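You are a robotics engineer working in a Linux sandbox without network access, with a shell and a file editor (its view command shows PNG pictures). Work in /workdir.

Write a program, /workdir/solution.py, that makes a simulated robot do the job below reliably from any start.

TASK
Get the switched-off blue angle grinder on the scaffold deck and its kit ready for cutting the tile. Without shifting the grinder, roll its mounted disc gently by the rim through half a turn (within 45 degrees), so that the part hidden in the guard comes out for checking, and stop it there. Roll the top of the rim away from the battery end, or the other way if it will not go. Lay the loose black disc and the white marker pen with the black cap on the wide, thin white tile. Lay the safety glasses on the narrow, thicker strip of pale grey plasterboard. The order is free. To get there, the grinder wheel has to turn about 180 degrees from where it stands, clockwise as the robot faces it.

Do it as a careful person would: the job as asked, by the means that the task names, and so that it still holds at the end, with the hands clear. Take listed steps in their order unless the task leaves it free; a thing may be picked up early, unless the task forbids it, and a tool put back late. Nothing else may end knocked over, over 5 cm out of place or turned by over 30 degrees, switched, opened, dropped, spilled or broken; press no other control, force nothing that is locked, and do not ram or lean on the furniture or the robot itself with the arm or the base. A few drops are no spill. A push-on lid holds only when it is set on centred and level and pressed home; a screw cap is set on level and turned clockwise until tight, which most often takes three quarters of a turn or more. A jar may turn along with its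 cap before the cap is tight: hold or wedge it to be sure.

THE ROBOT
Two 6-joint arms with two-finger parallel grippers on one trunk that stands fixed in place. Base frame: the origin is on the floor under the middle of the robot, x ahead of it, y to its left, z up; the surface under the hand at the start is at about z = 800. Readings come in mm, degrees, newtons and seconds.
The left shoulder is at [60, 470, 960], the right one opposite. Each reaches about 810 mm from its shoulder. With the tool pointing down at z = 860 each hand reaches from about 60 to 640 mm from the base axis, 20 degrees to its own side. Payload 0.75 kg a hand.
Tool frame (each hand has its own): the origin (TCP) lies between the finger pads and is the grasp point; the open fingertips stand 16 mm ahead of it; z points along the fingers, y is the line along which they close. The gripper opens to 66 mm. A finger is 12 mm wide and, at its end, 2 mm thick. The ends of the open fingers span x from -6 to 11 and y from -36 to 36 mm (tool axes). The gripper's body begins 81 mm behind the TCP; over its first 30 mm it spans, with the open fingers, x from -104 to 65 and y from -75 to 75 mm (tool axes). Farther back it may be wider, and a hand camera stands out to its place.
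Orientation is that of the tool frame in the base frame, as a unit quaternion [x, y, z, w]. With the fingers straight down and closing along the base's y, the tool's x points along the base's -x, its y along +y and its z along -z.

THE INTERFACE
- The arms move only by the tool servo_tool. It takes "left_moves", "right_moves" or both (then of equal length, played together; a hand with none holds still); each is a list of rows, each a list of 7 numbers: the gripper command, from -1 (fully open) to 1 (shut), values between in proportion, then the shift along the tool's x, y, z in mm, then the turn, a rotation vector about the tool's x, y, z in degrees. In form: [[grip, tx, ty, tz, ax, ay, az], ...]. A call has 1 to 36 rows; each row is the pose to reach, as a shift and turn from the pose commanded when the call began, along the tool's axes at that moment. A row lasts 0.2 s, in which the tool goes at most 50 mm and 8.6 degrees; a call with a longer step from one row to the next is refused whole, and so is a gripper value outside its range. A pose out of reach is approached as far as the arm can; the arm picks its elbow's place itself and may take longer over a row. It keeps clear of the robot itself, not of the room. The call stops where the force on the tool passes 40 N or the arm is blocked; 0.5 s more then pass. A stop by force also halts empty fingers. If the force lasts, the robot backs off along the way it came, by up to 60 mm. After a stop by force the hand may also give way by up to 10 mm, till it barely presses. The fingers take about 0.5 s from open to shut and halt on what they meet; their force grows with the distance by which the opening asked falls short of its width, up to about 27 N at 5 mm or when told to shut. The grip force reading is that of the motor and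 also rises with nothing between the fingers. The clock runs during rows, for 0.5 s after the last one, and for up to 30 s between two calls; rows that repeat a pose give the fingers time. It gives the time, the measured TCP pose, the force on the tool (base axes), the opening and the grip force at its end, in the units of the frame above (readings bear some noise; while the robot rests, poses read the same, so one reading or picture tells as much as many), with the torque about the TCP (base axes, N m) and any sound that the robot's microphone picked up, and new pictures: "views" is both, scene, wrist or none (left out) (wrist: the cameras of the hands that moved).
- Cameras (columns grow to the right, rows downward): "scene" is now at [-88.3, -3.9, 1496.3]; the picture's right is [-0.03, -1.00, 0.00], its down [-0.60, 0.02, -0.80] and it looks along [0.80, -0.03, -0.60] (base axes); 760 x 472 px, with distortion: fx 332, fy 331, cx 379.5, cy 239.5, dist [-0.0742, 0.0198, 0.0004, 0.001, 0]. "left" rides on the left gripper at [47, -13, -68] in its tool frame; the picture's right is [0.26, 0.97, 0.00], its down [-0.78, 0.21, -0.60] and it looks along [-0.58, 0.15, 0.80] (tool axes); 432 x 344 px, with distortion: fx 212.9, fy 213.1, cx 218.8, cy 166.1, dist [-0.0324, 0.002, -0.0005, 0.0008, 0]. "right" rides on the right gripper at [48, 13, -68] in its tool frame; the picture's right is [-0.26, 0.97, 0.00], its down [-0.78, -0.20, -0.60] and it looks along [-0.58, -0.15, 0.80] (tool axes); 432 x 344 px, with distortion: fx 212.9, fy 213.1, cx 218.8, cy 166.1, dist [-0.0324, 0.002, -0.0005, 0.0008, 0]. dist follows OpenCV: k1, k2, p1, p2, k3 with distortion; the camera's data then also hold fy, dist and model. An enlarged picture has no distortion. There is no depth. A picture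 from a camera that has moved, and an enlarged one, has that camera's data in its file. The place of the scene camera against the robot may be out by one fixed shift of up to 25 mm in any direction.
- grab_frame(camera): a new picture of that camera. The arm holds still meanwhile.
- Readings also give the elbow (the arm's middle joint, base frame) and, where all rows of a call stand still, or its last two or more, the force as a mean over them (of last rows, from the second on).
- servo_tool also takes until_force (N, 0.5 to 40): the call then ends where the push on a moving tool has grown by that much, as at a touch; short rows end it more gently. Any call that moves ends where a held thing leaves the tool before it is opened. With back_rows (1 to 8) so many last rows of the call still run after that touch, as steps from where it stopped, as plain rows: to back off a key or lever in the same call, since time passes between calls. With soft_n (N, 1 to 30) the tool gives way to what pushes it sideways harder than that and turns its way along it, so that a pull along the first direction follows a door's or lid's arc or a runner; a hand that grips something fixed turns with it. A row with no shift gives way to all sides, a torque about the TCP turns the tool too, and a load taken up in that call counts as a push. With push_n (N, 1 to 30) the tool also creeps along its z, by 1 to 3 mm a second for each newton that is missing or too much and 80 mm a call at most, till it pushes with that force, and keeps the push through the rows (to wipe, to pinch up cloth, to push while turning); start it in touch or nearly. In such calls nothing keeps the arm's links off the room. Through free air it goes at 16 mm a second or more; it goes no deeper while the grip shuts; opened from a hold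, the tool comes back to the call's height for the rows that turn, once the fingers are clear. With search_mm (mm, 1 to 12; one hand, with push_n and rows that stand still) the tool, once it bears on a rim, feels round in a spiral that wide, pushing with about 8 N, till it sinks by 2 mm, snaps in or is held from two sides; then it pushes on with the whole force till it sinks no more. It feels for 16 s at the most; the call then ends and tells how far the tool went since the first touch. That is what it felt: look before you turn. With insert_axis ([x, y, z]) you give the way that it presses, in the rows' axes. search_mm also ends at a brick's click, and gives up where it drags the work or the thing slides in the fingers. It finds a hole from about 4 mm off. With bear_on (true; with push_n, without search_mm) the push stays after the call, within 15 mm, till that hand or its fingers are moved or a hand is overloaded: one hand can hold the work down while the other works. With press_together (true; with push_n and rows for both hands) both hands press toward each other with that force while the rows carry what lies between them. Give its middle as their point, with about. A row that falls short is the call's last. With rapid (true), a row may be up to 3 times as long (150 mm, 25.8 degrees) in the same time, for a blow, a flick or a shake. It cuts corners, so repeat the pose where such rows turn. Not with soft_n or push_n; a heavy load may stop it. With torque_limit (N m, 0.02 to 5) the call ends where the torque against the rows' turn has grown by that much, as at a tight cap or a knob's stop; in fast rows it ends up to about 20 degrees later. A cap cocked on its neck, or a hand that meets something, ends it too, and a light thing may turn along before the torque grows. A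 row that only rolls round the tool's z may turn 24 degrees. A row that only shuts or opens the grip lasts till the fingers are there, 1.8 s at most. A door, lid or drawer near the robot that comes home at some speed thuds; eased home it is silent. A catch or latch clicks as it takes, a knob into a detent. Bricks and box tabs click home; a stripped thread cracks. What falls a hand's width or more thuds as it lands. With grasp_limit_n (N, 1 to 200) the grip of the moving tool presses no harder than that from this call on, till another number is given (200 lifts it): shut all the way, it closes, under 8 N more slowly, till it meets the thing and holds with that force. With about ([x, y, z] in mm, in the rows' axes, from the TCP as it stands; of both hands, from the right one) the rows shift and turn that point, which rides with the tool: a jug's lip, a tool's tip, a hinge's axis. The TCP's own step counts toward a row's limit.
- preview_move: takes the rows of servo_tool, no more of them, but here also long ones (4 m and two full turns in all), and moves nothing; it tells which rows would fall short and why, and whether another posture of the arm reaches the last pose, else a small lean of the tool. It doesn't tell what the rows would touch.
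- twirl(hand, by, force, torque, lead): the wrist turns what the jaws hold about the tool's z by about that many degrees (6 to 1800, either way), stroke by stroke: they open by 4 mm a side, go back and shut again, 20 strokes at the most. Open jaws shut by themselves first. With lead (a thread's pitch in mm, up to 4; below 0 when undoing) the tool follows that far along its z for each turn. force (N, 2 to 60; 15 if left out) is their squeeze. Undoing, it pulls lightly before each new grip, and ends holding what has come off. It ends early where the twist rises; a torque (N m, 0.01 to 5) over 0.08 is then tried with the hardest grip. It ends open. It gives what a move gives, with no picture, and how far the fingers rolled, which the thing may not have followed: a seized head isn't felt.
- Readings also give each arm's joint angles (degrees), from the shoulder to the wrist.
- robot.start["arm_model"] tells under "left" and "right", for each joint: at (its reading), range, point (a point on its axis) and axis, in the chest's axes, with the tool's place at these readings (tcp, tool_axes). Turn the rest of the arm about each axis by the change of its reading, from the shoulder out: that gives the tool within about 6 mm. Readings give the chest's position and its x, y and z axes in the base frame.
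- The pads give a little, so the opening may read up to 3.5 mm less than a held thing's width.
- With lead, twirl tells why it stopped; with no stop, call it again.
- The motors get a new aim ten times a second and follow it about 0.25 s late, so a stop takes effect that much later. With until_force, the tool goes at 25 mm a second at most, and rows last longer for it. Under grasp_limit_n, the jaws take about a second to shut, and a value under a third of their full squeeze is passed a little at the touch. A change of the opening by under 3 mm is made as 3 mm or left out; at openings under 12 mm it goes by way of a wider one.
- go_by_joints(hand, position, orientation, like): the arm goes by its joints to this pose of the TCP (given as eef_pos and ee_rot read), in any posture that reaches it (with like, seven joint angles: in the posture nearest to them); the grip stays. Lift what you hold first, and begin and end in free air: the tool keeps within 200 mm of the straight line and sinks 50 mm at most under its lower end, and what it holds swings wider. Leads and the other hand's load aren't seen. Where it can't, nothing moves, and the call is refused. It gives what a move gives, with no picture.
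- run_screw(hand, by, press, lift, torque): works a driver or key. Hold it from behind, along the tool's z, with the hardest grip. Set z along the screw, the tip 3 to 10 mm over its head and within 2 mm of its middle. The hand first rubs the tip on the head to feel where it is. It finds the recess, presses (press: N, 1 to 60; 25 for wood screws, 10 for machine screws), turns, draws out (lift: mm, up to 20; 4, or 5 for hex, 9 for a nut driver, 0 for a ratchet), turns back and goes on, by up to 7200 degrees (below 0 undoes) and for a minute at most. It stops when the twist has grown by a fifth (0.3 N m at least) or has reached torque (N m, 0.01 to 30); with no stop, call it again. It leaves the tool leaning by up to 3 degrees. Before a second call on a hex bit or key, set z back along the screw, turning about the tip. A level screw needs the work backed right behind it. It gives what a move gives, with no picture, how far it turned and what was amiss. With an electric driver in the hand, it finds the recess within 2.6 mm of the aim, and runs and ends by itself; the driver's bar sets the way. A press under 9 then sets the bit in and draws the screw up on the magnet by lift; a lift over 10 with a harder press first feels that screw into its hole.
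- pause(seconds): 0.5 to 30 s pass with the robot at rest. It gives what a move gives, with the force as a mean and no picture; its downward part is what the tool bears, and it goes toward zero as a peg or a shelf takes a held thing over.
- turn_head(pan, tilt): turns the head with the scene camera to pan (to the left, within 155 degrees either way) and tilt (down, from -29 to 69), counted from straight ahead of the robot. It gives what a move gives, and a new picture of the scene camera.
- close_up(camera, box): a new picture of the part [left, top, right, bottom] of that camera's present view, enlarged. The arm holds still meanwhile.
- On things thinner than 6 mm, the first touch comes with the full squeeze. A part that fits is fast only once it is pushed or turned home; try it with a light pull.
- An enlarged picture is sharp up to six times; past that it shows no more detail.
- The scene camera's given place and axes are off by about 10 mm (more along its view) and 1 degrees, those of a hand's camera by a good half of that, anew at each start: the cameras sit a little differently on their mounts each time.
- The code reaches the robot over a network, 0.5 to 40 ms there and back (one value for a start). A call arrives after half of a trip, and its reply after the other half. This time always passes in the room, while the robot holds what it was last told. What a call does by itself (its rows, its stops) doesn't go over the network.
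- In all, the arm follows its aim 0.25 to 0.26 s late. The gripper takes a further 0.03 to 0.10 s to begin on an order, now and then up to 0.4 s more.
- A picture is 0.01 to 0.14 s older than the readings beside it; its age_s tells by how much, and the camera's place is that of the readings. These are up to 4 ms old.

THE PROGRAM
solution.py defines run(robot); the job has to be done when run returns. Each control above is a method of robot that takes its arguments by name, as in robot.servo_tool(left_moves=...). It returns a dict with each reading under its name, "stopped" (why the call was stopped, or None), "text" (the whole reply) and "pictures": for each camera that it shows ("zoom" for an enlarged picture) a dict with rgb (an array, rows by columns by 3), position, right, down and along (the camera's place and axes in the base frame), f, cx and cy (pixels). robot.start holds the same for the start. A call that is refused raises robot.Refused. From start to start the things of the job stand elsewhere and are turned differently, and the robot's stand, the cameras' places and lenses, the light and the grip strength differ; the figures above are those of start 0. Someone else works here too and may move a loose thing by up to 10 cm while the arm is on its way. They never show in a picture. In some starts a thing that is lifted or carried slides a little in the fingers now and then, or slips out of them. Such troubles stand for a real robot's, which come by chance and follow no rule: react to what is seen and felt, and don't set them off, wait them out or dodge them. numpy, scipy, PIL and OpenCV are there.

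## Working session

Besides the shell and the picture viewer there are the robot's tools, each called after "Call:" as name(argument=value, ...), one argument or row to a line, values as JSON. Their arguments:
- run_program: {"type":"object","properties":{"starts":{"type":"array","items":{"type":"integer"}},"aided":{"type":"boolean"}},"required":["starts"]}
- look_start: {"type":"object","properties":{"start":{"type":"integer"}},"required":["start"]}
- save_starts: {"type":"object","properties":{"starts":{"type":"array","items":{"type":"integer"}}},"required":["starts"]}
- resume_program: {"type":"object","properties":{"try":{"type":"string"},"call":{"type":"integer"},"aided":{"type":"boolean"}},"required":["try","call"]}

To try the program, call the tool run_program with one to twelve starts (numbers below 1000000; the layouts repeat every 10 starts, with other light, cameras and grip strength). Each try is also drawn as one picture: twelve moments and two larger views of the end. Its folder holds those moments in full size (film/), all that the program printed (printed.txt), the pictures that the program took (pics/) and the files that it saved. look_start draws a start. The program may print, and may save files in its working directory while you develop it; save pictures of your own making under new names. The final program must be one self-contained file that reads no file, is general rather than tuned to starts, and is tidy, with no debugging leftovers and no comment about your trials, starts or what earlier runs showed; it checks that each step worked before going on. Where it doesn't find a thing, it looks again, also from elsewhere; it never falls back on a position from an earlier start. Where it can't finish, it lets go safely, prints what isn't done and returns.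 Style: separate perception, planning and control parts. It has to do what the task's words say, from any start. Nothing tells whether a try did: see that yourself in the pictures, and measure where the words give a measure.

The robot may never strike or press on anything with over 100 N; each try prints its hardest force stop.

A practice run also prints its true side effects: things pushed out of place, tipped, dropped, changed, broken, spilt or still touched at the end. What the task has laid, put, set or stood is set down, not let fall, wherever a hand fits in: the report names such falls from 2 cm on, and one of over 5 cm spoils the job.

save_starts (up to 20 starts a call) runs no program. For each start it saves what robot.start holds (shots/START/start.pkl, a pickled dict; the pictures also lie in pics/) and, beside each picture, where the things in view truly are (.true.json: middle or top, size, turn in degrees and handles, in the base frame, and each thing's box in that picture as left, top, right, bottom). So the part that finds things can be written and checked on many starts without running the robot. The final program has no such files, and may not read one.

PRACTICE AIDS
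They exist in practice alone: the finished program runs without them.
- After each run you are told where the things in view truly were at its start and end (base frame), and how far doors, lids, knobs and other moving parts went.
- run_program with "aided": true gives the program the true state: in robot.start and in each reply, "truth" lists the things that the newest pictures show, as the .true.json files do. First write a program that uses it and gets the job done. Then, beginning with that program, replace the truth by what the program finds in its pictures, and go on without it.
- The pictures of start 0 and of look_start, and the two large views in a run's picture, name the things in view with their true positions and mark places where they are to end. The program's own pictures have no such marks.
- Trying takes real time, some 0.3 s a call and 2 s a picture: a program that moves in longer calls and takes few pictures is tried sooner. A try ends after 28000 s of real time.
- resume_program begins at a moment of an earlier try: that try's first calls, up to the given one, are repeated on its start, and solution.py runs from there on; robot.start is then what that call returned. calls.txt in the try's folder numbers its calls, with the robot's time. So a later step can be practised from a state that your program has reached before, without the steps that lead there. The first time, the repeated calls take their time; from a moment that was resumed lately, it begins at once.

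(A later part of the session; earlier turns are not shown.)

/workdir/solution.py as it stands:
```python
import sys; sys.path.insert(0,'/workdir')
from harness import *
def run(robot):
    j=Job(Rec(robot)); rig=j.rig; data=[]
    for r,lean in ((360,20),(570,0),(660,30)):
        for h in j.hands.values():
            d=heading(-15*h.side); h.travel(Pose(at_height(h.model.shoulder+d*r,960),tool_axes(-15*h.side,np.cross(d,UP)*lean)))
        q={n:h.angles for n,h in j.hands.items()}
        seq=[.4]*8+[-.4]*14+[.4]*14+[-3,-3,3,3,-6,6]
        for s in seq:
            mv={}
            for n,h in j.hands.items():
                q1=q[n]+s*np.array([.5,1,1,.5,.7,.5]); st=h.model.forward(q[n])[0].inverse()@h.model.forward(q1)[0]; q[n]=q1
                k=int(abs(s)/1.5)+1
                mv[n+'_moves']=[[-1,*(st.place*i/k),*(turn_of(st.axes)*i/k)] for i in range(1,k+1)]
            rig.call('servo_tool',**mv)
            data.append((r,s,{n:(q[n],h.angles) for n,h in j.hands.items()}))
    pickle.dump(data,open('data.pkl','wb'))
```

```bash
cd /workdir && cat src/g_plan.py
```

```text
# =============================================================================
# Planning
# =============================================================================

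LEAST_SLACK = 16.0
CRUISE_Z = DECK_Z + 130.0
CARRY_Z = DECK_Z + 36.0
STAND_OFF = 55.0
LEAST_INSET = {DISC: 45.0, PEN: 18.0, GLASSES: 15.0}

# The hand behind the fingers, in the tool's frame: rail, bracket, camera and wrist.
HAND_BLOCKS = (((-31, -76, -88), (31, 76, -58)), ((-116, -25, -150), (-30, 25, -84)),
               ((32, -28, -90), (66, 28, -56)), ((-40, -40, -200), (40, 40, -88)))


def bulk(blocks):
    """Points spread through the room that these boxes take."""
    return np.concatenate([box_corners(*[np.linspace(a, b, 2 + int((b - a) / 28.0)) for a, b in zip(*block)])
                           for block in blocks])


HAND_BODY = bulk(HAND_BLOCKS)


def tool_axes(yaw, lean=np.zeros(3)):
    """A tool that points down, turned by `yaw` and then tipped by a level rotation vector."""
    return turn(lean) @ turn(UP * yaw) @ TOOL_DOWN


def yaw_and_lean(axes):
    pointing = axes[:, 2]
    lean = unit(np.cross(-UP, pointing)) * np.degrees(np.arccos(np.clip(-pointing[2], -1.0, 1.0)))
    return bearing((turn(-lean) @ axes @ TOOL_DOWN)[:, 0]), lean


def tool_with_tips_at(point, axes):
    return Pose(point - axes @ FINGER_END, axes)


def backed_off(tool, distance):
    return tool.shifted(-distance * tool.axes[:, 2])


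def hand_points(width):
    return np.concatenate([HAND_BODY, *both_fingers(FINGER_HULL, width)])


def clearance(points, things):
    """The least distance from these points to any of the things (shape: pose)."""
    gaps = [np.inf]
    for shape, pose in things.items():
        local = pose.local(points)
        gaps += [np.linalg.norm(local - np.clip(local, low, high), axis=1).min() for low, high in shape.blocks]
    return min(gaps)


def without(things, *shapes):
    return {shape: pose for shape, pose in things.items() if shape not in shapes}


class Routes:
    """Ways for one arm's tool."""

    def __init__(self, model):
        self.model = model

    def outward(self, tool):
        return unit(at_height(self.model.wrist(tool) - self.model.shoulder, 0.0))

    def roll(self, tool):
        """About how far the wrist is rolled from the middle of its range."""
        return wrap(yaw_and_lean(tool.axes)[0] - bearing(self.outward(tool)))

    def line(self, start, goal, step):
        """Poses from one to another, turning the way round that the wrist allows."""
        ends = np.array([[*p.place, bearing(self.outward(p)) + self.roll(p), *yaw_and_lean(p.axes)[1]]
                         for p in (start, goal)])
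        change = ends[1] - ends[0]
        swing = abs(change[3]) + np.linalg.norm(change[4:])
        count = int(np.ceil(max(np.linalg.norm(change[:3]) / step, swing / min(6.0, 0.4 * step), 1e-3)))
        return [Pose(row[:3], tool_axes(row[3], row[4:])) for row in np.linspace(*ends, count + 1)[1:]]

    def through(self, corners, step):
        return [pose for a, b in zip(corners, corners[1:]) for pose in self.line(a, b, step)]

    def reaches(self, tool):
        if self.model.slack(tool) < LEAST_SLACK or abs(self.roll(tool)) > 155.0:
            return False
        angles = self.model.zero
        for pose in [*self.line(self.model.tool, tool, 30.0)[::4], tool]:
            angles = self.model.inverse(self.drawn_in(pose), angles)
            if angles is None:
                return False
        return self.model.margin(angles) > 8.0

    def drawn_in(self, tool):
        while self.model.slack(tool) < LEAST_SLACK:
            tool = tool.shifted(-2.0 * self.outward(tool))
        return tool

    def leant_out(self, tool):
        for _ in range(30):
            if self.model.slack(tool) >= LEAST_SLACK:
                break
            tool = tool.turned(np.cross(self.outward(tool), UP))
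        return self.drawn_in(tool)

    def overhead(self, start, goal):
        """The way of an empty hand: up, across above everything, and down."""
        tops = [tool.shifted(UP * max(0.0, CRUISE_Z - tool.apply(hand_points(OPEN_WIDTH))[:, 2].min()))
                for tool in (start, goal)]
        return [self.drawn_in(pose) for pose in self.through([start, *tops, goal], 30.0)]

    def low(self, start, goal, load, things):
        """The way of a hand with a load (points in the tool's frame): close over the deck, round the grinder."""
        tall = {GRINDER: things[GRINDER]} if GRINDER in things else {}
        aside = unit(np.cross(goal.place - start.place, UP))
        if tall and aside @ (things[GRINDER].apply([-40.0, -140.0, 0.0]) - start.place) > 0:
            aside = -aside
        points = np.r_[load, hand_points(OPEN_WIDTH)]

        def carried(tool, swerve):
            tool = self.leant_out(at_carrying_height(tool.shifted(swerve * aside)))
            return at_carrying_height(tool)

        def at_carrying_height(tool):
            return tool.shifted(UP * (CARRY_Z - tool.apply(load)[:, 2].min()))

        way = [start, *self.line(start, goal, 12.0)]
        wanted = min(22.0, *(clearance(carried(end, 0.0).apply(points), tall) - 1.0 for end in (start, goal)))
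        swerves = np.array([next((s for s in np.arange(0.0, 200.0, 5.0)
                                  if clearance(carried(tool, s).apply(points), tall) >= wanted), np.nan)
                            for tool in way])
        if np.isnan(swerves).any():
            return None
        steps = np.abs(np.subtract.outer(*[np.arange(len(way))] * 2))
        swerves = (swerves - 8.0 * steps).max(1)
        corners = [start, carried(start, 0.0), *map(carried, way, swerves), carried(goal, 0.0)]
        return self.through(corners, 20.0)


@dataclass
class Grip:
    """How the tool holds a thing: its pose in the thing's frame, and what the fingers do."""
    pose: Pose
    width: float
    opening: float
    force: float
    cost: float

    def holds(self, reading):
        """Whether this reading of the opening tells of the thing between the fingers."""
        return max(self.width - 6.0, 0.7) < reading < self.width + 5.0


def disc_grips():
    """One finger in the bore and one on the rim."""
    inner = BORE_RADIUS - 1.5
    for side, flip, lean in itertools.product(range(0, 360, 15), (90, -90), range(-30, 31, 5)):
        axes = tool_axes(side + flip) @ turn([0.0, lean, 0.0])
        tips = heading(side) * (DISC_RADIUS + inner) / 2 + UP * (0.3 + 5.0 * abs(np.sin(np.radians(lean))))
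        tips += at_height(6.0 * axes[:, 2], 0.0)
        yield Grip(tool_with_tips_at(tips, axes), DISC_RADIUS - inner, DISC_RADIUS - inner + 14.0, 200.0,
                   (lean / 12.0) ** 2)


def pen_grips():
    """Across the barrel, as deep as the deck allows."""
    for flip, along, pitch, roll in itertools.product((0, 180), (-48, -25, 0, 35, 48), range(-45, 46, 5), range(-30, 31, 5)):
        axes = turn([roll, 0.0, 0.0]) @ turn([0.0, pitch, 0.0]) @ tool_axes(flip)
        depth = (PEN_RADIUS - 1.0 - np.abs(axes[2, :2]) @ [5.0, PEN_RADIUS]) / -axes[2, 2]
        if depth > 2.0:
            tips = np.array([along, 0.0, PEN_RADIUS]) + depth * axes[:, 2]
            yield Grip(tool_with_tips_at(tips, axes), 2 * PEN_RADIUS, 38.0 - abs(roll) / 3.0, 200.0,
                       (pitch / 35.0) ** 2 + (roll / 14.0) ** 2 + (along / 45.0) ** 2)


def glasses_grips():
    """On the brow bar, with the fingers sloping like the lens under it."""
    bridge = GLASSES_FRAME[5]
    for end, flip, lean in itertools.product(GLASSES_FRAME[[4, 6]], (90, -90), (30, 35, 40, 45)):
        bar = unit(end - bridge)
        ahead = unit(np.cross(bar, UP)) * np.sign(bar[1])
        axes = tool_axes(bearing(ahead) + flip, np.cross(ahead, UP) * lean)
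        yield Grip(tool_with_tips_at(bridge + 12.0 * bar + 11.0 * axes[:, 2], axes), 5.0, 24.0, 14.0,
                   ((lean - 36.0) / 10.0) ** 2)


GRIPS = {DISC: disc_grips, PEN: pen_grips, GLASSES: glasses_grips}


def lies_on(shape, pose, base, base_pose):
    """Whether a thing at this pose has its middle well over a base."""
    return bool(np.all(np.abs(base_pose.local(pose.place)[:2]) < base.blocks[0][1][:2] - LEAST_INSET[shape]))


def spots(shape, things):
    """Free places for a thing in the frame of its base, each with a cost for lying near an edge or a neighbour."""
    base = things[BASES[shape]]
    neighbours = {other: base.inverse() @ pose for other, pose in without(things, shape).items() if other in BASES}
    if shape is GLASSES:
        return [(Pose.level([x, 0.0, STRIP_THICKNESS], yaw).shifted(-10.0 * heading(yaw)), (x / 40.0) ** 2)
                for x, yaw in itertools.product((-30.0, 0.0, 30.0), (90, -90))]
    if shape is DISC:
        grid = itertools.product((-17.0, 0.0, 17.0), (-32.0, 32.0), [0])
    else:
        grid = itertools.product(range(-60, 61, 10), range(-80, 81, 10), range(0, 180, 15))
    found = {}
    for x, y, yaw in grid:
        pose = Pose.level([x, y, TILE_THICKNESS], yaw)
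        inset = (TILE_HALF - np.abs(pose.apply(shape.corners)[:, :2])).min()
        if inset > 6.0:
            gap = clearance(pose.apply(bulk(shape.blocks)), neighbours)
            if gap > 10.0:
                found[x, y, yaw] = (pose, (8.0 / inset) ** 2 + (14.0 / gap) ** 2)
    return list(found.values())


def lies(shape, spot):
    """The ways in which a thing can lie on a spot and look the same."""
    if shape is DISC:
        return [spot.turned(UP * yaw) for yaw in range(0, 360, 15)]
    if shape is PEN:
        return [spot.turned(UP * yaw).turned(spot.axes[:, 0] * roll, spot.place + UP * PEN_RADIUS)
                for yaw, roll in itertools.product((0, 180), range(-45, 46, 5))]
    return [spot]


@dataclass
class Transfer:
    """Which hand takes a thing how, and where it lays it (in the frame of its base)."""
    shape: Shape
    hand: str
    grip: Grip
    rest: Pose
    cost: float


def strain(model, wrists):
    """A cost that grows as the arm stretches to bring its wrist to these places."""
    slack = model.span - np.linalg.norm(wrists - model.shoulder, axis=-1)
    return np.where(slack < LEAST_SLACK + 3.0, np.inf, (np.maximum(40.0 - slack, 0.0) / 20.0) ** 2)


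def has_room(routes, tool, opening, things):
    """Whether the hand gets to this pose along its fingers without touching anything else."""
    body = tool.apply(HAND_BODY)
    fingers = tool.apply(np.concatenate(both_fingers(FINGER_HULL, opening)))
    return (body[:, 2].min() > DECK_Z + 18.0 and clearance(fingers, without(things, TILE, STRIP)) > 3.0
            and all(clearance(body - back * tool.axes[:, 2], things) > 10.0 for back in (0.0, 25.0, STAND_OFF))
            and routes.reaches(tool))


def plan_transfer(shape, things, routes, places):
    """The least strained way to lay a thing on one of these spots of its base, or None."""
    rests = [(pose, cost) for spot, cost in places for pose in lies(shape, spot)]
    if not rests:
        return None
    others = without(things, shape)
    goals = [things[BASES[shape]] @ pose for pose, _ in rests]
    goal_axes, goal_places = np.array([g.axes for g in goals]), np.array([g.place for g in goals])
    rest_costs = np.array([cost for _, cost in rests])
    options = []
    for grip, (hand, arm) in itertools.product(GRIPS[shape](), routes.items()):
        pick = things[shape] @ grip.pose
        cost = grip.cost + strain(arm.model, arm.model.wrist(pick))
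        if np.isfinite(cost):
            costs = cost + (arm.roll(pick) / 150.0) ** 2 + rest_costs
            costs += strain(arm.model, goal_places + goal_axes @ arm.model.wrist(grip.pose))
            if shape is PEN:
                costs += (goal_axes[:, 2] @ grip.pose.axes[:, 1] / 0.35) ** 2
            options += [(costs[k], hand, grip, k) for k in np.argsort(costs)[:8] if np.isfinite(costs[k])]
    blocked = set()
    for cost, hand, grip, k in sorted(options, key=lambda option: option[0]):
        arm, pick, place = routes[hand], things[shape] @ grip.pose, goals[k] @ grip.pose
        if (hand, id(grip)) in blocked or not has_room(arm, pick, grip.opening, others):
            blocked.add((hand, id(grip)))
        elif (has_room(arm, place, grip.width + 10.0, others)
              and arm.low(pick, place, grip.pose.local(bulk(shape.blocks)), others)):
            return Transfer(shape, hand, grip, rests[k][0], cost)
    return None


def plan_laying(shape, things, routes):
    """How to lay a thing on its base; the disc leaves the pen a good place if that is still to come."""
    if shape is not DISC or PEN not in things or lies_on(PEN, things[PEN], TILE, things[TILE]):
        return plan_transfer(shape, things, routes, spots(shape, things))
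    plans = []
    for spot in spots(DISC, things):
        plan = plan_transfer(DISC, things, routes, [spot])
        if plan:
            after = plan_laying(PEN, {**things, DISC: things[TILE] @ plan.rest}, routes)
            plans.append((plan.cost + (after.cost if after else 100.0), plan))
    return min(plans, key=lambda entry: entry[0])[1] if plans else None


def wheel_pinch(grinder, model, start, sweep):
    """The pose in which the tool pinches the wheel's rim `start` degrees off its top, to roll it by `sweep`.

    Angles count toward the battery. The tool is as upright as the arm's reach allows.
    """
    axis = np.array([1.0, 0.0, 0.0])
    tips = WHEEL_CENTRE + turn(axis * start) @ UP * (WHEEL_RADIUS - 10.0)
    for tilt in sorted(range(-30, 31, 3), key=abs):
        pinch = grinder @ tool_with_tips_at(tips, tool_axes(90.0, axis * (tilt - sweep / 2)))
        if all(model.slack(backed_off(tool, 25.0)) > LEAST_SLACK + 10.0 for tool in wheel_arc(grinder, pinch, sweep)):
            return pinch
    return None


def wheel_arc(grinder, pinch, sweep):
    """The poses of a tool that rolls with the wheel."""
    angles = np.linspace(0.0, sweep, 1 + int(np.ceil(abs(sweep) / 2.5)))
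    return [pinch.turned(grinder.axes[:, 0] * angle, grinder.apply(WHEEL_CENTRE)) for angle in angles]


def rim_angle(grinder, tool):
    """Where the fingers hold the rim, counted from the wheel's top toward the battery."""
    _, y, z = grinder.local(tool.apply(FINGER_END - [0.0, 0.0, 4.0])) - WHEEL_CENTRE
    return float(np.degrees(np.arctan2(-y, z)))
```

```bash
cd /workdir && cat src/h_control.py src/i_job.py
```

```text
# =============================================================================
# Control
# =============================================================================

class Setback(Exception):
    """A step did not go as planned."""


class Rig:
    """The robot, its newest readings and its calibration."""

    def __init__(self, robot):
        self.robot = robot
        self.readings = dict(robot.start)
        models = {name: ArmModel(robot.start, name) for name in HANDS}
        mounts = {name: self.read_pose(name).inverse() @ View(robot.start["pictures"][name], name).pose
                  for name in HANDS}
        self.calibration = Calibration(models, mounts)
        self.hands = {name: Hand(self, name, models[name]) for name in HANDS}
        self.overview = None

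    def call(self, control, **arguments):
        try:
            reply = getattr(self.robot, control)(**arguments)
        except self.robot.Refused as refusal:
            raise Setback(f"the robot refused {control}: {refusal}") from refusal
        self.readings.update(reply)
        return reply

    def read_pose(self, hand):
        return Pose(np.array(self.readings[f"{hand}_eef_pos"], float),
                    Rotation.from_quat(self.readings[f"{hand}_ee_rot"]).as_matrix())

    def face_deck(self):
        self.overview = View(self.call("turn_head", pan=0, tilt=48)["pictures"]["scene"], "scene")

    def enlarge(self, view, point, span):
        """A new, enlarged picture around a point, `span` mm wide there."""
        zoom = np.clip(view.size[0] / (span * view.pixels_per_mm(point)), 1.2, 6.0)
        size = view.size / zoom
        corner = np.clip(view.project(point) - size / 2, 0, view.size - size)
        reply = self.call("close_up", camera=view.camera, box=[int(v) for v in (*corner, *(corner + size))])
        return View(reply["pictures"]["zoom"], view.camera)

    def head_view(self, point, span):
        """An enlarged picture of the head's camera, with the arms marked as being in the way."""
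        view = self.calibration.corrected(self.enlarge(self.overview, point, span))
        return view.seen_from(view.pose, [hull for hand in self.hands.values() for hull in hand.hulls()])


class Hand:
    """Moves one hand to true poses, and looks through its camera.

    Friction lets a joint follow only once its aim is some way ahead of it. `lead`
    keeps track of that way, so that it can be taken up at once when a joint turns back.
    """
    FRICTION = np.array([0.12, 0.5, 0.35, 0.1, 0.22, 0.0])
    FRICTION_BY_REACH = np.array([0.0, 0.75, 0.0, 0.0, 0.0, 0.0])
    MOST_WIND_UP = np.array([0.0, 1.0, 0.5, 0.0, 0.0, 0.0])

    def __init__(self, rig, name, model):
        self.rig, self.name, self.model = rig, name, model
        self.routes = Routes(model)
        self.side = 1.0 if name == "left" else -1.0
        self.opening = OPEN_WIDTH
        self.lead = np.zeros(6)

    @property
    def angles(self):
        return self.model.pick(self.rig.readings[f"{self.name}_joint angles"])

    @property
    def width(self):
        return self.rig.readings[f"{self.name}_gripper_width"]

    @property
    def pose(self):
        return self.rig.calibration.true_tool(self.name, self.rig.read_pose(self.name), self.angles)

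    def hulls(self):
        """Convex pieces that hold the hand and the arm."""
        tool = self.pose
        joints = self.model.forward(self.angles)[1]
        ball = rounded_box((-50, 50), (-50, 50), (-50, 50), 20)
        spine = [joints[1], joints[2], joints[4], backed_off(tool, 130.0).place]
        return [*(np.r_[a + ball, b + ball] for a, b in zip(spine, spine[1:])),
                *(tool.apply(box_corners(*np.transpose(block))) for block in HAND_BLOCKS),
                *map(tool.apply, both_fingers(FINGER_HULL, self.width))]

    def look(self, references=()):
        picture = self.rig.call("grab_frame", camera=self.name)["pictures"][self.name]
        return self.rig.calibration.learn(View(picture, self.name), self.angles, self.width, references)

    def _friction(self, tool):
        reach = level_distance(self.model.wrist(tool), self.model.shoulder) / self.model.span
        return self.FRICTION + reach * self.FRICTION_BY_REACH

    def _rows(self, poses):
        """Rows that take the tool through these true poses, with the joints' angles and lead at their end."""
        start, angles, lead = self.rig.read_pose(self.name), self.angles, self.lead
        offset = self.pose.inverse() @ start
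        rows = []
        for pose in poses:
            reached = self.model.inverse(pose @ offset, angles)
            if reached is not None:
                friction = self._friction(pose)
                lead = np.clip(lead + 6.0 * (reached - angles), np.minimum(lead, -friction), np.maximum(lead, friction))
                angles, read = reached, pose @ offset
                offset = self.rig.calibration.true_tool(self.name, read, angles).inverse() @ read
            take_up = self.model.forward(angles)[0].inverse() @ self.model.forward(angles + lead - self.lead)[0]
            step = start.inverse() @ pose @ offset @ take_up
            rows.append(np.r_[step.place, turn_of(step.axes)])
        return rows, angles, lead

    def _play(self, rows, **options):
        grip = 1.0 - 2.0 * self.opening / OPEN_WIDTH
        steps = [np.zeros(6)]
        for row in rows:
            change = row - steps[-1]
            count = int(max(np.linalg.norm(change[:3]) / 45.0, np.linalg.norm(change[3:]) / 8.0)) + 1
            steps += list(np.linspace(steps[-1], row, count + 1)[1:])
        moves = [[grip, *map(float, step)] for step in steps[1:]]
        return self.rig.call("servo_tool", **{f"{self.name}_moves": moves}, **options)["stopped"]

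    def _go(self, poses):
        """One call through these poses; returns why it was stopped, or None."""
        before = self.angles
        rows, aim, lead = self._rows(poses)
        stopped = self._play(rows)
        friction, way, gone = self._friction(self.pose), np.sign(lead), self.angles - before
        short = np.abs(gone) < 4.0
        ahead = way * (lead + short * (aim - self.angles))
        ahead = np.where(way * gone > 0.15, np.maximum(ahead, np.minimum(way * lead, friction)), ahead)
        self.lead = np.zeros(6) if stopped else way * np.clip(ahead, -friction, friction + short * self.MOST_WIND_UP)
        return stopped

    def follow(self, poses, at_once=16):
        """Go through these poses; each call also makes up for the miss so far.

        On a stretched arm the joints' friction alone can read as enough force for a
        stop, so such a stop is believed only when it comes again.
        """
        for part in np.array_split(np.arange(len(poses)), -(-len(poses) // at_once)):
            leg = [poses[k] for k in part]
            stopped = self._go(leg)
            if stopped and "force" in stopped and self.model.slack(self.pose) < 90.0:
                nearest = np.argmin([np.linalg.norm(pose.place - self.pose.place) for pose in leg])
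                corners = [self.pose, *leg[nearest:]]
                stopped = self._go(self.routes.through(corners, 15.0))
            if stopped:
                raise Setback(f"the {self.name} arm {stopped}")

    def slide(self, goal, step=10.0):
        self.follow(self.routes.line(self.pose, goal, step))

    def close_in(self, goal, way, distances):
        """Near a pose in stages along one way, so that the joints' friction keeps its direction."""
        for distance in distances:
            self.slide(goal.shifted(-distance * way), 4.0)

    def miss(self, goal, way):
        """How far the fingertips are beside the line on which they close in on a pose."""
        return np.linalg.norm(np.cross(self.pose.apply(FINGER_END) - goal.apply(FINGER_END), way))

    def line_up(self, goal, way, distance, within):
        """Stand this far short of a pose, and well in line with it."""
        for _ in range(4):
            self.close_in(goal, way, distance + np.array([12.0, 6.0, 0.0]))
            if self.miss(goal, way) <= within:
                return
            self.slide(goal.shifted(-(distance + 22.0) * way))
        raise Setback(f"the {self.name} hand does not get in line")

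    def draw_back(self, distance=STAND_OFF):
        """Take the fingers off what they have let go of."""
        start = self.pose
        way = unit(UP - 2.0 * start.axes[:, 2])
        self.close_in(start, -way, (6.0, 22.0))
        self.slide(self.routes.drawn_in(start.shifted(distance * way)))

    def travel(self, goal):
        self.follow(self.routes.overhead(self.pose, goal))

    def set_opening(self, opening, **options):
        self.opening = min(opening, OPEN_WIDTH)
        self._play([np.zeros(6)] * 3, **options)

    def park(self):
        rest = Pose(np.array([300.0, 540.0 * self.side, DECK_Z + 280.0]), TOOL_DOWN)
        if level_distance(self.pose.place, rest.place) > 30.0:
            self.travel(rest)


# =============================================================================
# The job
# =============================================================================

WORK_CENTRE, WORK_HALF = np.array([520.0, 0.0, DECK_Z]), np.array([290.0, 580.0])

# Poses that show the deck to the left hand's camera: x, y, yaw, lean and the way of the lean.
TOUR = ((430, 330, 0, 0, 0), (430, 220, -45, 0, 0), (400, 150, -100, 0, 0), (400, 150, -160, 0, 0),
        (400, 200, -90, 20, -90), (480, 130, -30, 30, -30), (420, 200, 20, 20, 90), (400, 220, 70, 0, 0))

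HALF_TURN, STROKE = 180.0, 38.0
MOST_TRIES = 8


class Job:
    def __init__(self, robot):
        self.rig = Rig(robot)
        self.hands = self.rig.hands
        self.things = {}
        self.load = None
        self.rolled = 0.0
        self.direction = 1.0

    # ---- Looking ----

    def deck_views(self):
        """Overlapping pictures of the whole deck from the head, with both hands out of the way."""
        for hand in self.hands.values():
            hand.park()
        return [self.rig.enlarge(self.rig.overview, at_height([480.0, y], DECK_Z), 760.0) for y in (-300, 0, 300)]

    def tour(self, hand):
        """Take a hand's camera to several places over the deck."""
        for x, y, yaw, lean, way in TOUR:
            axes = tool_axes(yaw * hand.side, lean * np.cross(heading(way * hand.side), UP))
            hand.travel(Pose(np.array([x, y * hand.side, DECK_Z + 175.0]), axes))
            yield

    def calibrate(self):
        calibration = self.rig.calibration
        self.rig.face_deck()
        overviews = self.deck_views()
        for view in overviews:
            calibration.learn(view)
        for hand in self.hands.values():
            references = [Plan(view, *view.footprint(), 3.0, DECK_Z) for view in map(calibration.corrected, overviews)]
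            views = []
            for _ in self.tour(hand):
                views.append(hand.look(() if views else references))
            calibration.learn_fingers(hand.name, views)
            hand.park()

    def survey(self):
        """Find all the things anew from the head."""
        views = [self.rig.calibration.corrected(view) for view in self.deck_views()]
        chart = Chart(views, WORK_CENTRE, WORK_HALF)
        known, self.things = self.things, {}
        for shape in THINGS:
            pose = search(shape, chart, self.things, known.get(shape))
            if pose is not None:
                self.things[shape] = pose

    def refine(self, shape, views):
        """Sharpen a thing's pose from close pictures."""
        fit = fit_thing(shape, self.things[shape], views, self.things)
        if fit.support < shape.least_support:
            raise Setback(f"the {shape.name} is not where it was")
        self.things[shape] = fit.pose

    def undone(self):
        """The things whose part of the job is still to do."""
        wheel = [GRINDER] if abs(self.rolled) < HALF_TURN - 8.0 else []
        return [shape for shape in BASES if not is_laid(shape, self.things)] + wheel

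    # ---- Laying things on their bases ----

    def lay(self, shape):
        plan = plan_laying(shape, self.things, {name: hand.routes for name, hand in self.hands.items()})
        if plan is None:
            raise Setback(f"no hand can take the {shape.name} to the {BASES[shape].name}")
        hand = self.hands[plan.hand]
        hold = self.pick(hand, shape, plan.grip)
        goal = self.things[BASES[shape]] @ plan.rest @ hold.pose
        self.carry(hand, shape, hold, goal)
        self.set_down(hand, shape, hold, goal)

    def pick(self, hand, shape, grip):
        """Take a thing between the fingers, and return the grip as it has turned out."""
        hand.opening = OPEN_WIDTH
        hand.travel(backed_off(self.things[shape] @ grip.pose, STAND_OFF + 15.0))
        for distance in (STAND_OFF, 38.0):
            hand.slide(backed_off(self.things[shape] @ grip.pose, distance))
            self.refine(shape, [hand.look()])
        hand.opening = grip.opening
        grasp = self.things[shape] @ grip.pose
        if shape is GLASSES:
            hand.line_up(grasp, grasp.axes[:, 2], 14.0, 3.0)
            hand.close_in(grasp, grasp.axes[:, 2], (6.0, 0.0))
        else:
            hand.line_up(grasp, -UP, 12.0, 2.5)
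            hand.close_in(grasp, -UP, (5.0, -2.0))
            hand.opening = grip.width + 6.0
            hand.close_in(grasp, -UP, (-3.0,))
        hand.set_opening(0.0, grasp_limit_n=grip.force)
        if not grip.holds(hand.width):
            raise Setback(f"the {shape.name} is not between the fingers")
        lowered = (hand.pose.place - grasp.place)[2]
        hold = replace(grip, pose=grip.pose.shifted(self.things[shape].axes[2] * lowered))
        self.load = (hand, shape, hold)
        return hold

    def carry(self, hand, shape, hold, goal):
        way = hand.routes.low(hand.pose, goal, hold.pose.local(bulk(shape.blocks)), without(self.things, shape))
        if way is None:
            raise Setback(f"there is no way for the {shape.name}")
        hand.follow(way[:2])
        hand.follow(way[1:], 5)
        if not hold.holds(hand.width):
            raise Setback(f"the {shape.name} has slipped")

    def set_down(self, hand, shape, hold, goal):
        hand.close_in(goal, -UP, (14.0, 6.0, -1.0))
        self.things[shape] = hand.pose @ hold.pose.inverse()
        self.load = None
        hand.set_opening(hold.width + 14.0)
        hand.draw_back()

    # ---- Rolling the wheel ----

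    def roll_wheel(self):
        hand = max(self.hands.values(), key=lambda h: -level_distance(h.model.shoulder, self.things[GRINDER].place))
        self.study_wheel(hand)
        while GRINDER in self.undone():
            sweep = np.clip(self.direction * HALF_TURN - self.rolled, -STROKE, STROKE)
            if self.stroke(hand, sweep) / sweep < 0.3:
                self.direction = -self.direction
                raise Setback("the wheel will not go this way")

    def study_wheel(self, hand):
        hand.opening = OPEN_WIDTH
        views = []
        for yaw in (0.0, 45.0, 90.0):
            tool = self.things[GRINDER] @ Pose(WHEEL_CENTRE + UP * 95.0 - 25.0 * heading(yaw), tool_axes(yaw))
            hand.travel(hand.routes.drawn_in(tool))
            views.append(hand.look())
        self.refine(GRINDER, views)

    def stroke(self, hand, sweep):
        """Pinch the rim, roll it and let go; returns how far the fingers took it."""
        grinder = self.things[GRINDER]
        pinch = wheel_pinch(grinder, hand.model, -2.0 - sweep / 2, sweep)
        if pinch is None:
            raise Setback("the wheel is out of reach")
        hand.slide(backed_off(pinch, 36.0), 15.0)
        hand.opening = 22.0
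        hand.line_up(pinch, pinch.axes[:, 2], 14.0, 2.5)
        hand.close_in(pinch, pinch.axes[:, 2], (6.0, 0.0))
        hand.set_opening(0.0, grasp_limit_n=8.0)
        if not 2.0 < hand.width < WHEEL_THICKNESS + 5.0:
            raise Setback("the wheel's rim is not between the fingers")
        before = rim_angle(grinder, hand.pose)
        try:
            hand.follow(wheel_arc(grinder, hand.pose, sweep)[1:], 20)
        finally:
            gone = rim_angle(grinder, hand.pose) - before
            self.rolled += gone
        hand.set_opening(22.0)
        hand.slide(backed_off(hand.pose, 30.0), 6.0)
        return gone

    # ---- The whole ----

    def let_go(self):
        """Put down what a hand still holds, and lift the hands clear."""
        if self.load:
            hand, shape, hold = self.load
            if hold.holds(hand.width):
                held = hand.pose @ hold.pose.inverse()
                drop = held.apply(shape.corners)[:, 2].min() - floor_under(shape, held, self.things)
                self.set_down(hand, shape, hold, hand.pose.shifted(-drop * UP))
            self.load = None
        for hand in self.hands.values():
            if hand.pose.place[2] < CRUISE_Z:
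                hand.set_opening(hand.width + 14.0)
                hand.draw_back()

    def work(self):
        self.calibrate()
        tries = dict.fromkeys([*BASES, GRINDER], 0)
        while True:
            self.survey()
            steps = [shape for shape in self.undone() if tries[shape] < MOST_TRIES]
            if not steps:
                return
            shape = min(steps, key=lambda step: tries[step] // 3)
            tries[shape] += 1
            try:
                for needed in {shape, BASES.get(shape, shape), GRINDER} - set(self.things):
                    raise Setback(f"the {needed.name} is not to be seen")
                self.roll_wheel() if shape is GRINDER else self.lay(shape)
            except Setback as setback:
                print(f"Setback: {setback}.")
                self.let_go()
```

```bash
cd /workdir && cat harness.py tp.py showlog.sh ov.py mont.py; ls runs; ls shots/0 shots/0/pics
```

```text
"""dev only: logging wrappers"""
import pickle, time, json, core
from core import *
np.set_printoptions(suppress=True,precision=1,linewidth=190)
NAMES={TILE:'wall tile',STRIP:'plasterboard strip',GRINDER:'grinder wheel',DISC:'grinding disc',PEN:'marker pen',GLASSES:'safety glasses'}
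LOG=None; JL=[]; VERBOSE=True
def log(*a):
    global LOG
    if LOG is None: LOG=open('log.txt','a')
    print(*a,file=LOG,flush=True)
class Rec:
    def __init__(s,robot,n=0):
        s.r=robot; s.start=robot.start; s.Refused=robot.Refused; s.n=n; s.truth={t['name']:t for t in robot.start.get('truth',[])}; s.calls=[]
    def __getattr__(s,name):
        def f(**kw):
            r=getattr(s.r,name)(**kw); s.n+=1
            s.truth.update({t['name']:t for t in r.get('truth',None) or []})
            s.calls.append((name,kw,r))
            return r
        return f
def save(job,name):
    r=job.rig.robot; job.rig.robot=None
    pickle.dump((job,r.n,r.truth),open(name+'.pkl','wb')); job.rig.robot=r
    log('saved',name,'at call',r.n)
def load(f,robot=None):
    job,n,truth=pickle.load(open(f,'rb'))
    job.things={[t for t in THINGS if t.name==k.name][0]:v for k,v in job.things.items()}
    job.truth=truth
    for h in job.hands.values(): h.__dict__.setdefault('lead',np.zeros(6))
    if robot is not None:
        job.rig.robot=Rec(robot,n); job.rig.robot.truth=truth
    return job
def spy():
    play=Hand._play
    def _play(self,rows,**o):
        st=play(self,rows,**o); R=self.rig.readings; p=self.pose
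        g=getattr(self,'_goal',None); self._goal=None
        e='' if g is None else 'err %s %s'%(p.apply(FINGER_END)-g.apply(FINGER_END),turn_of(p.axes@g.axes.T))
        if g is not None:
            q0,aim,l0,l1=self._q; J=[0,1,2,4]; f=lambda a:' '.join('%5.2f'%x for x in a[J])
            JL.append((self.name,q0,aim,l0,l1,self.angles,len(rows))); pickle.dump(JL,open('joints.pkl','wb'))
            e+=' dq[%s] short[%s] lead[%s] j5 %d'%(f(aim-q0),f(aim-self.angles),f(l1),self.angles[4]) if VERBOSE else ''
        log(' #%d %s n%d tip'%(self.rig.robot.n,self.name[0],len(rows)),p.apply(FINGER_END),e,'F',np.array(R[self.name+'_wrist_force']).round(0),'w',self.width,R[self.name+'_gripper_force'],'slack %d'%self.model.slack(p),st or '')
        return st
    Hand._play=_play
    rows=Hand._rows
    def _rows(self,poses):
        self._goal=poses[-1]; r=rows(self,poses); self._q=(self.angles,r[1],self.lead,r[2]); return r
    Hand._rows=_rows
    fs=core.fit_shape
    def fit(parts,guess,views,*a,**k):
        f=fs(parts,guess,views,*a,**k)
        n=[t.name for t in THINGS if t.parts is parts]
        log('   fit',n,[v.camera[0] for v in views],guess.place,round(guess.yaw),'->',f.pose.place,round(f.pose.yaw,1),'sup %.2f n%d'%(f.support,f.count))
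        return f
    core.fit_shape=fit
def compare(job):
    for sh,p in job.things.items():
        t=job.rig.robot.truth.get(NAMES[sh])
        if t: log(sh.name,p.place,round(p.yaw,1),'true',t['centre'],t.get('yaw'),'d',(p.place-t['centre'])[:2])
from harness import *
import sys
def truth_things(T):
    th={}
    for sh,n in NAMES.items():
        t=T[n]; c=np.array(t['centre'],float); c[2]=800
        if sh is GRINDER: yaw=bearing(t['axis'])
        elif sh is GLASSES: yaw=t['yaw']-90
        else: yaw=t['yaw']
        if sh is STRIP: c[2]=804
        th[sh]=Pose.level(c,yaw)
    return th
def start(s):
    st=pickle.load(open(f'shots/{s}/start.pkl','rb')); T={}
    for cam in ('left','right','scene'):
        try: T.update({t['name']:t for t in json.load(open(f'shots/{s}/pics/000_{cam}.true.json'))['things']})
        except FileNotFoundError: pass
    return st,T
if __name__=='__main__':
  for s in map(int,sys.argv[1:]):
    st,T=start(s)
    miss=[n for n in NAMES.values() if n not in T]
    if miss: print(s,'missing',miss); continue
    th=truth_things(T); routes={h:Routes(ArmModel(st,h)) for h in HANDS}
    th2=dict(th)
    for sh in (DISC,PEN,GLASSES):
        t=time.time(); p=plan_laying(sh,th2,routes)
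        if p is None: print(s,sh.name,'NONE %.1fs'%(time.time()-t)); continue
        a=th2[sh]@p.grip.pose; th2[sh]=th2[BASES[sh]]@p.rest; b=th2[sh]@p.grip.pose; m=routes[p.hand].model
        f=lambda x:'%s yaw %4d lean %2d ytilt %3d slack %3d'%(x.place.round(),yaw_and_lean(x.axes)[0],np.linalg.norm(yaw_and_lean(x.axes)[1]),np.degrees(np.arcsin(x.axes[2,1])),m.slack(x))
        print(s,sh.name[:6],p.hand[0],'cost %.1f'%p.cost,f(a),'->',f(b),p.rest.place[:2].round(),round(p.rest.yaw),'%.1fs'%(time.time()-t))
#!/bin/bash
sed -E 's/ err \[([^]]*)\] \[[^]]*\]/ e[\1]/; s/ +/ /g; s/\[ /[/g' "$@" | cut -c1-230
from harness import *
from dev import loadpic
from mont import mont
import glob
def draw(view,items,scale=1,spacing=2):
    im=cv2.resize(view.rgb,None,fx=scale,fy=scale,interpolation=cv2.INTER_CUBIC)
    for parts,pose in items:
      for p in parts:
        pts,_=outline(p,pose,view,spacing)
        for u in view.project(pose.apply(pts)):
            if np.abs(u).max()<3000: cv2.circle(im,tuple(np.round((u+0.5)*scale*16-8).astype(int)),14,(255,0,0) if p.look else (0,255,0),-1,cv2.LINE_AA,4)
    return im
import sys,numpy as np
from PIL import Image, ImageDraw
def mont(files,out,cols=2,scale=1.0):
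    ims=[Image.open(f).convert('RGB') if isinstance(f,str) else Image.fromarray(f) for f in files]
    ims=[i.resize((int(i.width*scale),int(i.height*scale)),Image.LANCZOS) for i in ims]
    w=max(i.width for i in ims);h=max(i.height for i in ims)
    rows=(len(ims)+cols-1)//cols
    M=Image.new('RGB',(w*cols,h*rows))
    for k,i in enumerate(ims):
        if isinstance(files[k],str): ImageDraw.Draw(i).text((3,3),'/'.join(files[k].split('/')[-3::2]),fill=(255,255,0))
        M.paste(i,((k%cols)*w,(k//cols)*h))
    M.save(out)
if __name__=='__main__':
    mont(sys.argv[4:],sys.argv[1],int(sys.argv[2]),float(sys.argv[3]))
002_start1
003_start4
004_start0
004_start4
005_start0
005_start1
005_start4
006_start4
007_start0
007_start3
007_start5
007_start6
007_start9
008_start5
009_start5
010_start8
011_start8
012_start8
013_start1
013_start12
013_start8
shots/0:
pics
start.pkl

shots/0/pics:
000_left.json
000_left.png
000_left.true.json
000_right.json
000_right.png
000_right.true.json
000_scene.json
000_scene.png
000_scene.true.json
```

View /workdir/start0/pics/000_scene.png

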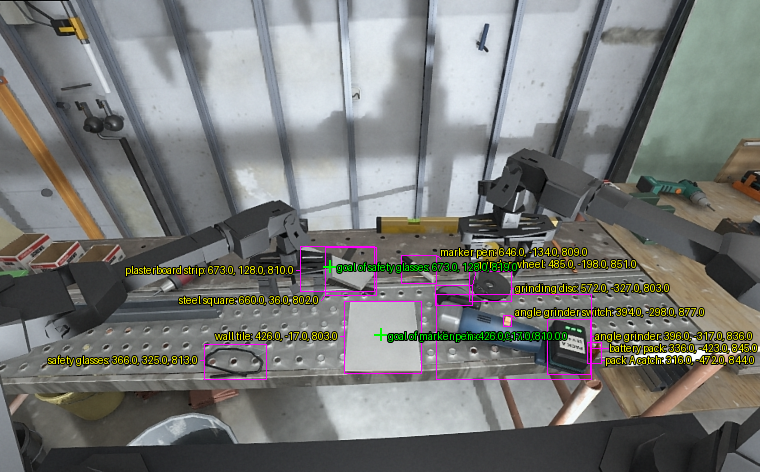

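```bash
cd /workdir && grep -n "def survey" -A 75 core.py; grep -n "def floor" -A 12 core.py; ls runs/012_start8 runs/012_start8/pics | head -80
```

```text
1378:    def survey(self, shapes=THINGS):
1379-        views = [self.rig.calibration.corrected(view) for view in self.deck_views()]
1380-        chart = Chart(views, WORK_CENTRE, WORK_HALF)
1381-        for shape in shapes:
1382-            pose = self.search(shape, chart)
1383-            if pose is None:
1384-                self.things.pop(shape, None)
1385-            else:
1386-                self.things[shape] = pose
1387-
1388-    def refine(self, shape, views, rise=1.0):
1389-        """Sharpen a thing's pose from close pictures; False if it is not where it was."""
1390-        fit = fit_shape(shape.parts, self.things[shape], views, np.r_[0.01, 0.01, 3.0, 6.0, 6.0, rise])
1391-        if fit.support < 0.6:
1392-            return False
1393-        self.things[shape] = Pose.level(fit.pose.place, fit.pose.yaw)
1394-        return True
1395-
1396-    def pick(self, plan):
1397-        """Take a thing between the fingers, and return the tool's pose in its frame."""
1398-        hand, shape, grip = self.hands[plan.hand], plan.shape, plan.grip
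1399-        hand.opening = OPEN_WIDTH
1400-        hand.travel(backed_off(self.things[shape] @ grip.pose, STAND_OFF + 15.0))
1401-        for distance in (STAND_OFF, 38.0):
1402-            hand.slide(backed_off(self.things[shape] @ grip.pose, distance))
1403-            if not self.refine(shape, [hand.look()], 0.1):
1404-                raise Setback(f"the {shape.name} is not where it was")
1405-        hand.opening = grip.opening
1406-        grasp = self.things[shape] @ grip.pose
1407-        way = grasp.axes[:, 2] if shape is GLASSES else -UP
1408-        hand.line_up(grasp, way, 12.0, 2.5)
1409-        hand.close_in(grasp, way, (5.0, 0.0) if shape is GLASSES else (4.0, -4.0))
1410-        hold = self.things[shape].inverse() @ hand.pose
1411-        hand.set_opening(0.0, grasp_limit_n=grip.force)
1412-        if not grip.holds(hand.width):
1413-            raise Setback(f"the {shape.name} is not between the fingers")
1414-        return hold
1415-
1416-    def carry(self, plan, hold):
1417-        hand, shape = self.hands[plan.hand], plan.shape
1418-        goal = self.things[BASES[shape]] @ plan.rest @ hold
1419-        way = hand.routes.low(hand.pose, goal, hold.local(bulk(shape.blocks)), without(self.things, shape))
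1420-        if way is None:
1421-            raise Setback(f"there is no way for the {shape.name}")
1422-        hand.follow(way[:2])
1423-        hand.follow(way[1:], 5)
1424-        if not plan.grip.holds(hand.width):
1425-            raise Setback(f"the {shape.name} has slipped")
1426-
1427-    def set_down(self, plan, hold):
1428-        hand, shape = self.hands[plan.hand], plan.shape
1429-        goal = self.things[BASES[shape]] @ plan.rest @ hold
1430-        hand.close_in(goal, -UP, (14.0, 6.0, -3.0))
1431-        self.things[shape] = hand.pose @ hold.inverse()
1432-        hand.set_opening(plan.grip.width + 12.0)
1433-        hand.slide(backed_off(hand.pose, STAND_OFF), 8.0)
1434-
1435-    def pinch_and_roll(self, hand, start, sweep):
1436-        """One stroke on the wheel; returns how far the fingers took the rim."""
1437-        grinder = self.things[GRINDER]
1438-        for tilt in range(-18, 10, 3):
1439-            first = tilt + max(-sweep, 0.0)
1440-            arc = wheel_stroke(grinder, start, first, sweep)
1441-            if all(hand.model.slack(backed_off(tool, 25.0)) > LEAST_SLACK + 5.0 for tool in arc):
1442-                break
1443-        hand.slide(backed_off(arc[0], 25.0), 15.0)
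1444-        hand.set_opening(22.0)
1445-        hand.settle(backed_off(arc[0], 14.0), 1.0, 4, 4.0)
1446-        hand.settle(arc[0], 0.8, 4, 3.0)
1447-        hand.set_opening(0.0, grasp_limit_n=6.0)
1448-        before = rim_angle(grinder, hand.pose)
1449-        for part in np.array_split(np.arange(1, len(arc)), 3):
1450-            hand.follow([arc[k] for k in part])
1451-        rolled = rim_angle(grinder, hand.pose) - before
1452-        hand.set_opening(22.0)
1453-        hand.slide(backed_off(hand.pose, 30.0), 8.0)
1360:    def floor_under(self, shape, place):
1361-        """The height of what a thing at this place would lie on."""
1362-        if shape in BASES:
1363-            for base in (TILE, STRIP):
1364-                if base in self.things and clearance(at_height(place, self.things[base].place[2])[None], {base: self.things[base]}) == 0:
1365-                    return self.things[base].place[2] + base.top
1366-        return DECK_Z
1367-
1368-    def search(self, shape, chart):
1369-        """Find a thing anywhere on a chart."""
1370-        fits = []
1371-        for score, guess in chart.guesses(shape):
1372-            guess = guess.shifted(chart.lifted(guess.place, self.floor_under(shape, guess.place)))
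runs/012_start8:
calls.txt
film
film.png
joints.pkl
log.txt
pics
printed.txt
solution.py

runs/012_start8/pics:
055_zoom.json
055_zoom.png
059_right.json
059_right.png
061_right.json
061_right.png
069_right.json
069_right.png
081_right.json
081_right.png
082_zoom.json
082_zoom.png
089_right.json
089_right.png
093_zoom.json
093_zoom.png
098_right.json
098_right.png
100_right.json
100_right.png
108_right.json
108_right.png
112_right.json
112_right.png
113_zoom.json
113_zoom.png
119_zoom.json
119_zoom.png
124_left.json
124_left.png
126_left.json
126_left.png
138_left.json
138_left.png
147_left.json
147_left.png
148_zoom.json
148_zoom.png
155_left.json
155_left.png
159_zoom.json
159_zoom.png
```

```bash
cd /workdir && sed -n 1368,1378p core.py; cat runs/012_start8/solution.py; python3 mont.py tmp/m.png 2 1.0 runs/012_start8/pics/{055_zoom,082_zoom,113_zoom,159_zoom}.png
```

```text
    def search(self, shape, chart):
        """Find a thing anywhere on a chart."""
        fits = []
        for score, guess in chart.guesses(shape):
            guess = guess.shifted(chart.lifted(guess.place, self.floor_under(shape, guess.place)))
            fit = fit_shape(shape.parts, guess, chart.views, np.r_[0.01, 0.01, 4.0, 8.0, 8.0, 0.1])
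            fits.append((fit.support + score, fit))
        merit, fit = max(fits, key=lambda entry: entry[0])
        return fit.pose if merit > 1.3 else None

    def survey(self, shapes=THINGS):
import sys; sys.path.insert(0,'/workdir')
from harness import *
def run(robot):
    j=load('/workdir/runs/010_start8/cal.pkl',robot); spy()
    routes={n:h.routes for n,h in j.hands.items()}
    for sh in (DISC,PEN,GLASSES):
        p=plan_laying(sh,j.things,routes); h=j.hands[p.hand]; log('=====',sh.name,p.hand,p.cost)
        try:
            hold=j.pick(p); h.look(); log('-- carry'); j.carry(p,hold); h.look(); j.rig.head_view(h.pose.place,300); log('-- set'); j.set_down(p,hold); h.look()
        except Setback as e:
            log('SETBACK',e); h.look(); j.rig.head_view(h.pose.place,300); h.set_opening(p.grip.opening); h.slide(backed_off(h.pose,55))
        h.park(); j.rig.head_view(j.things[BASES[sh]].place,400); compare(j)
```

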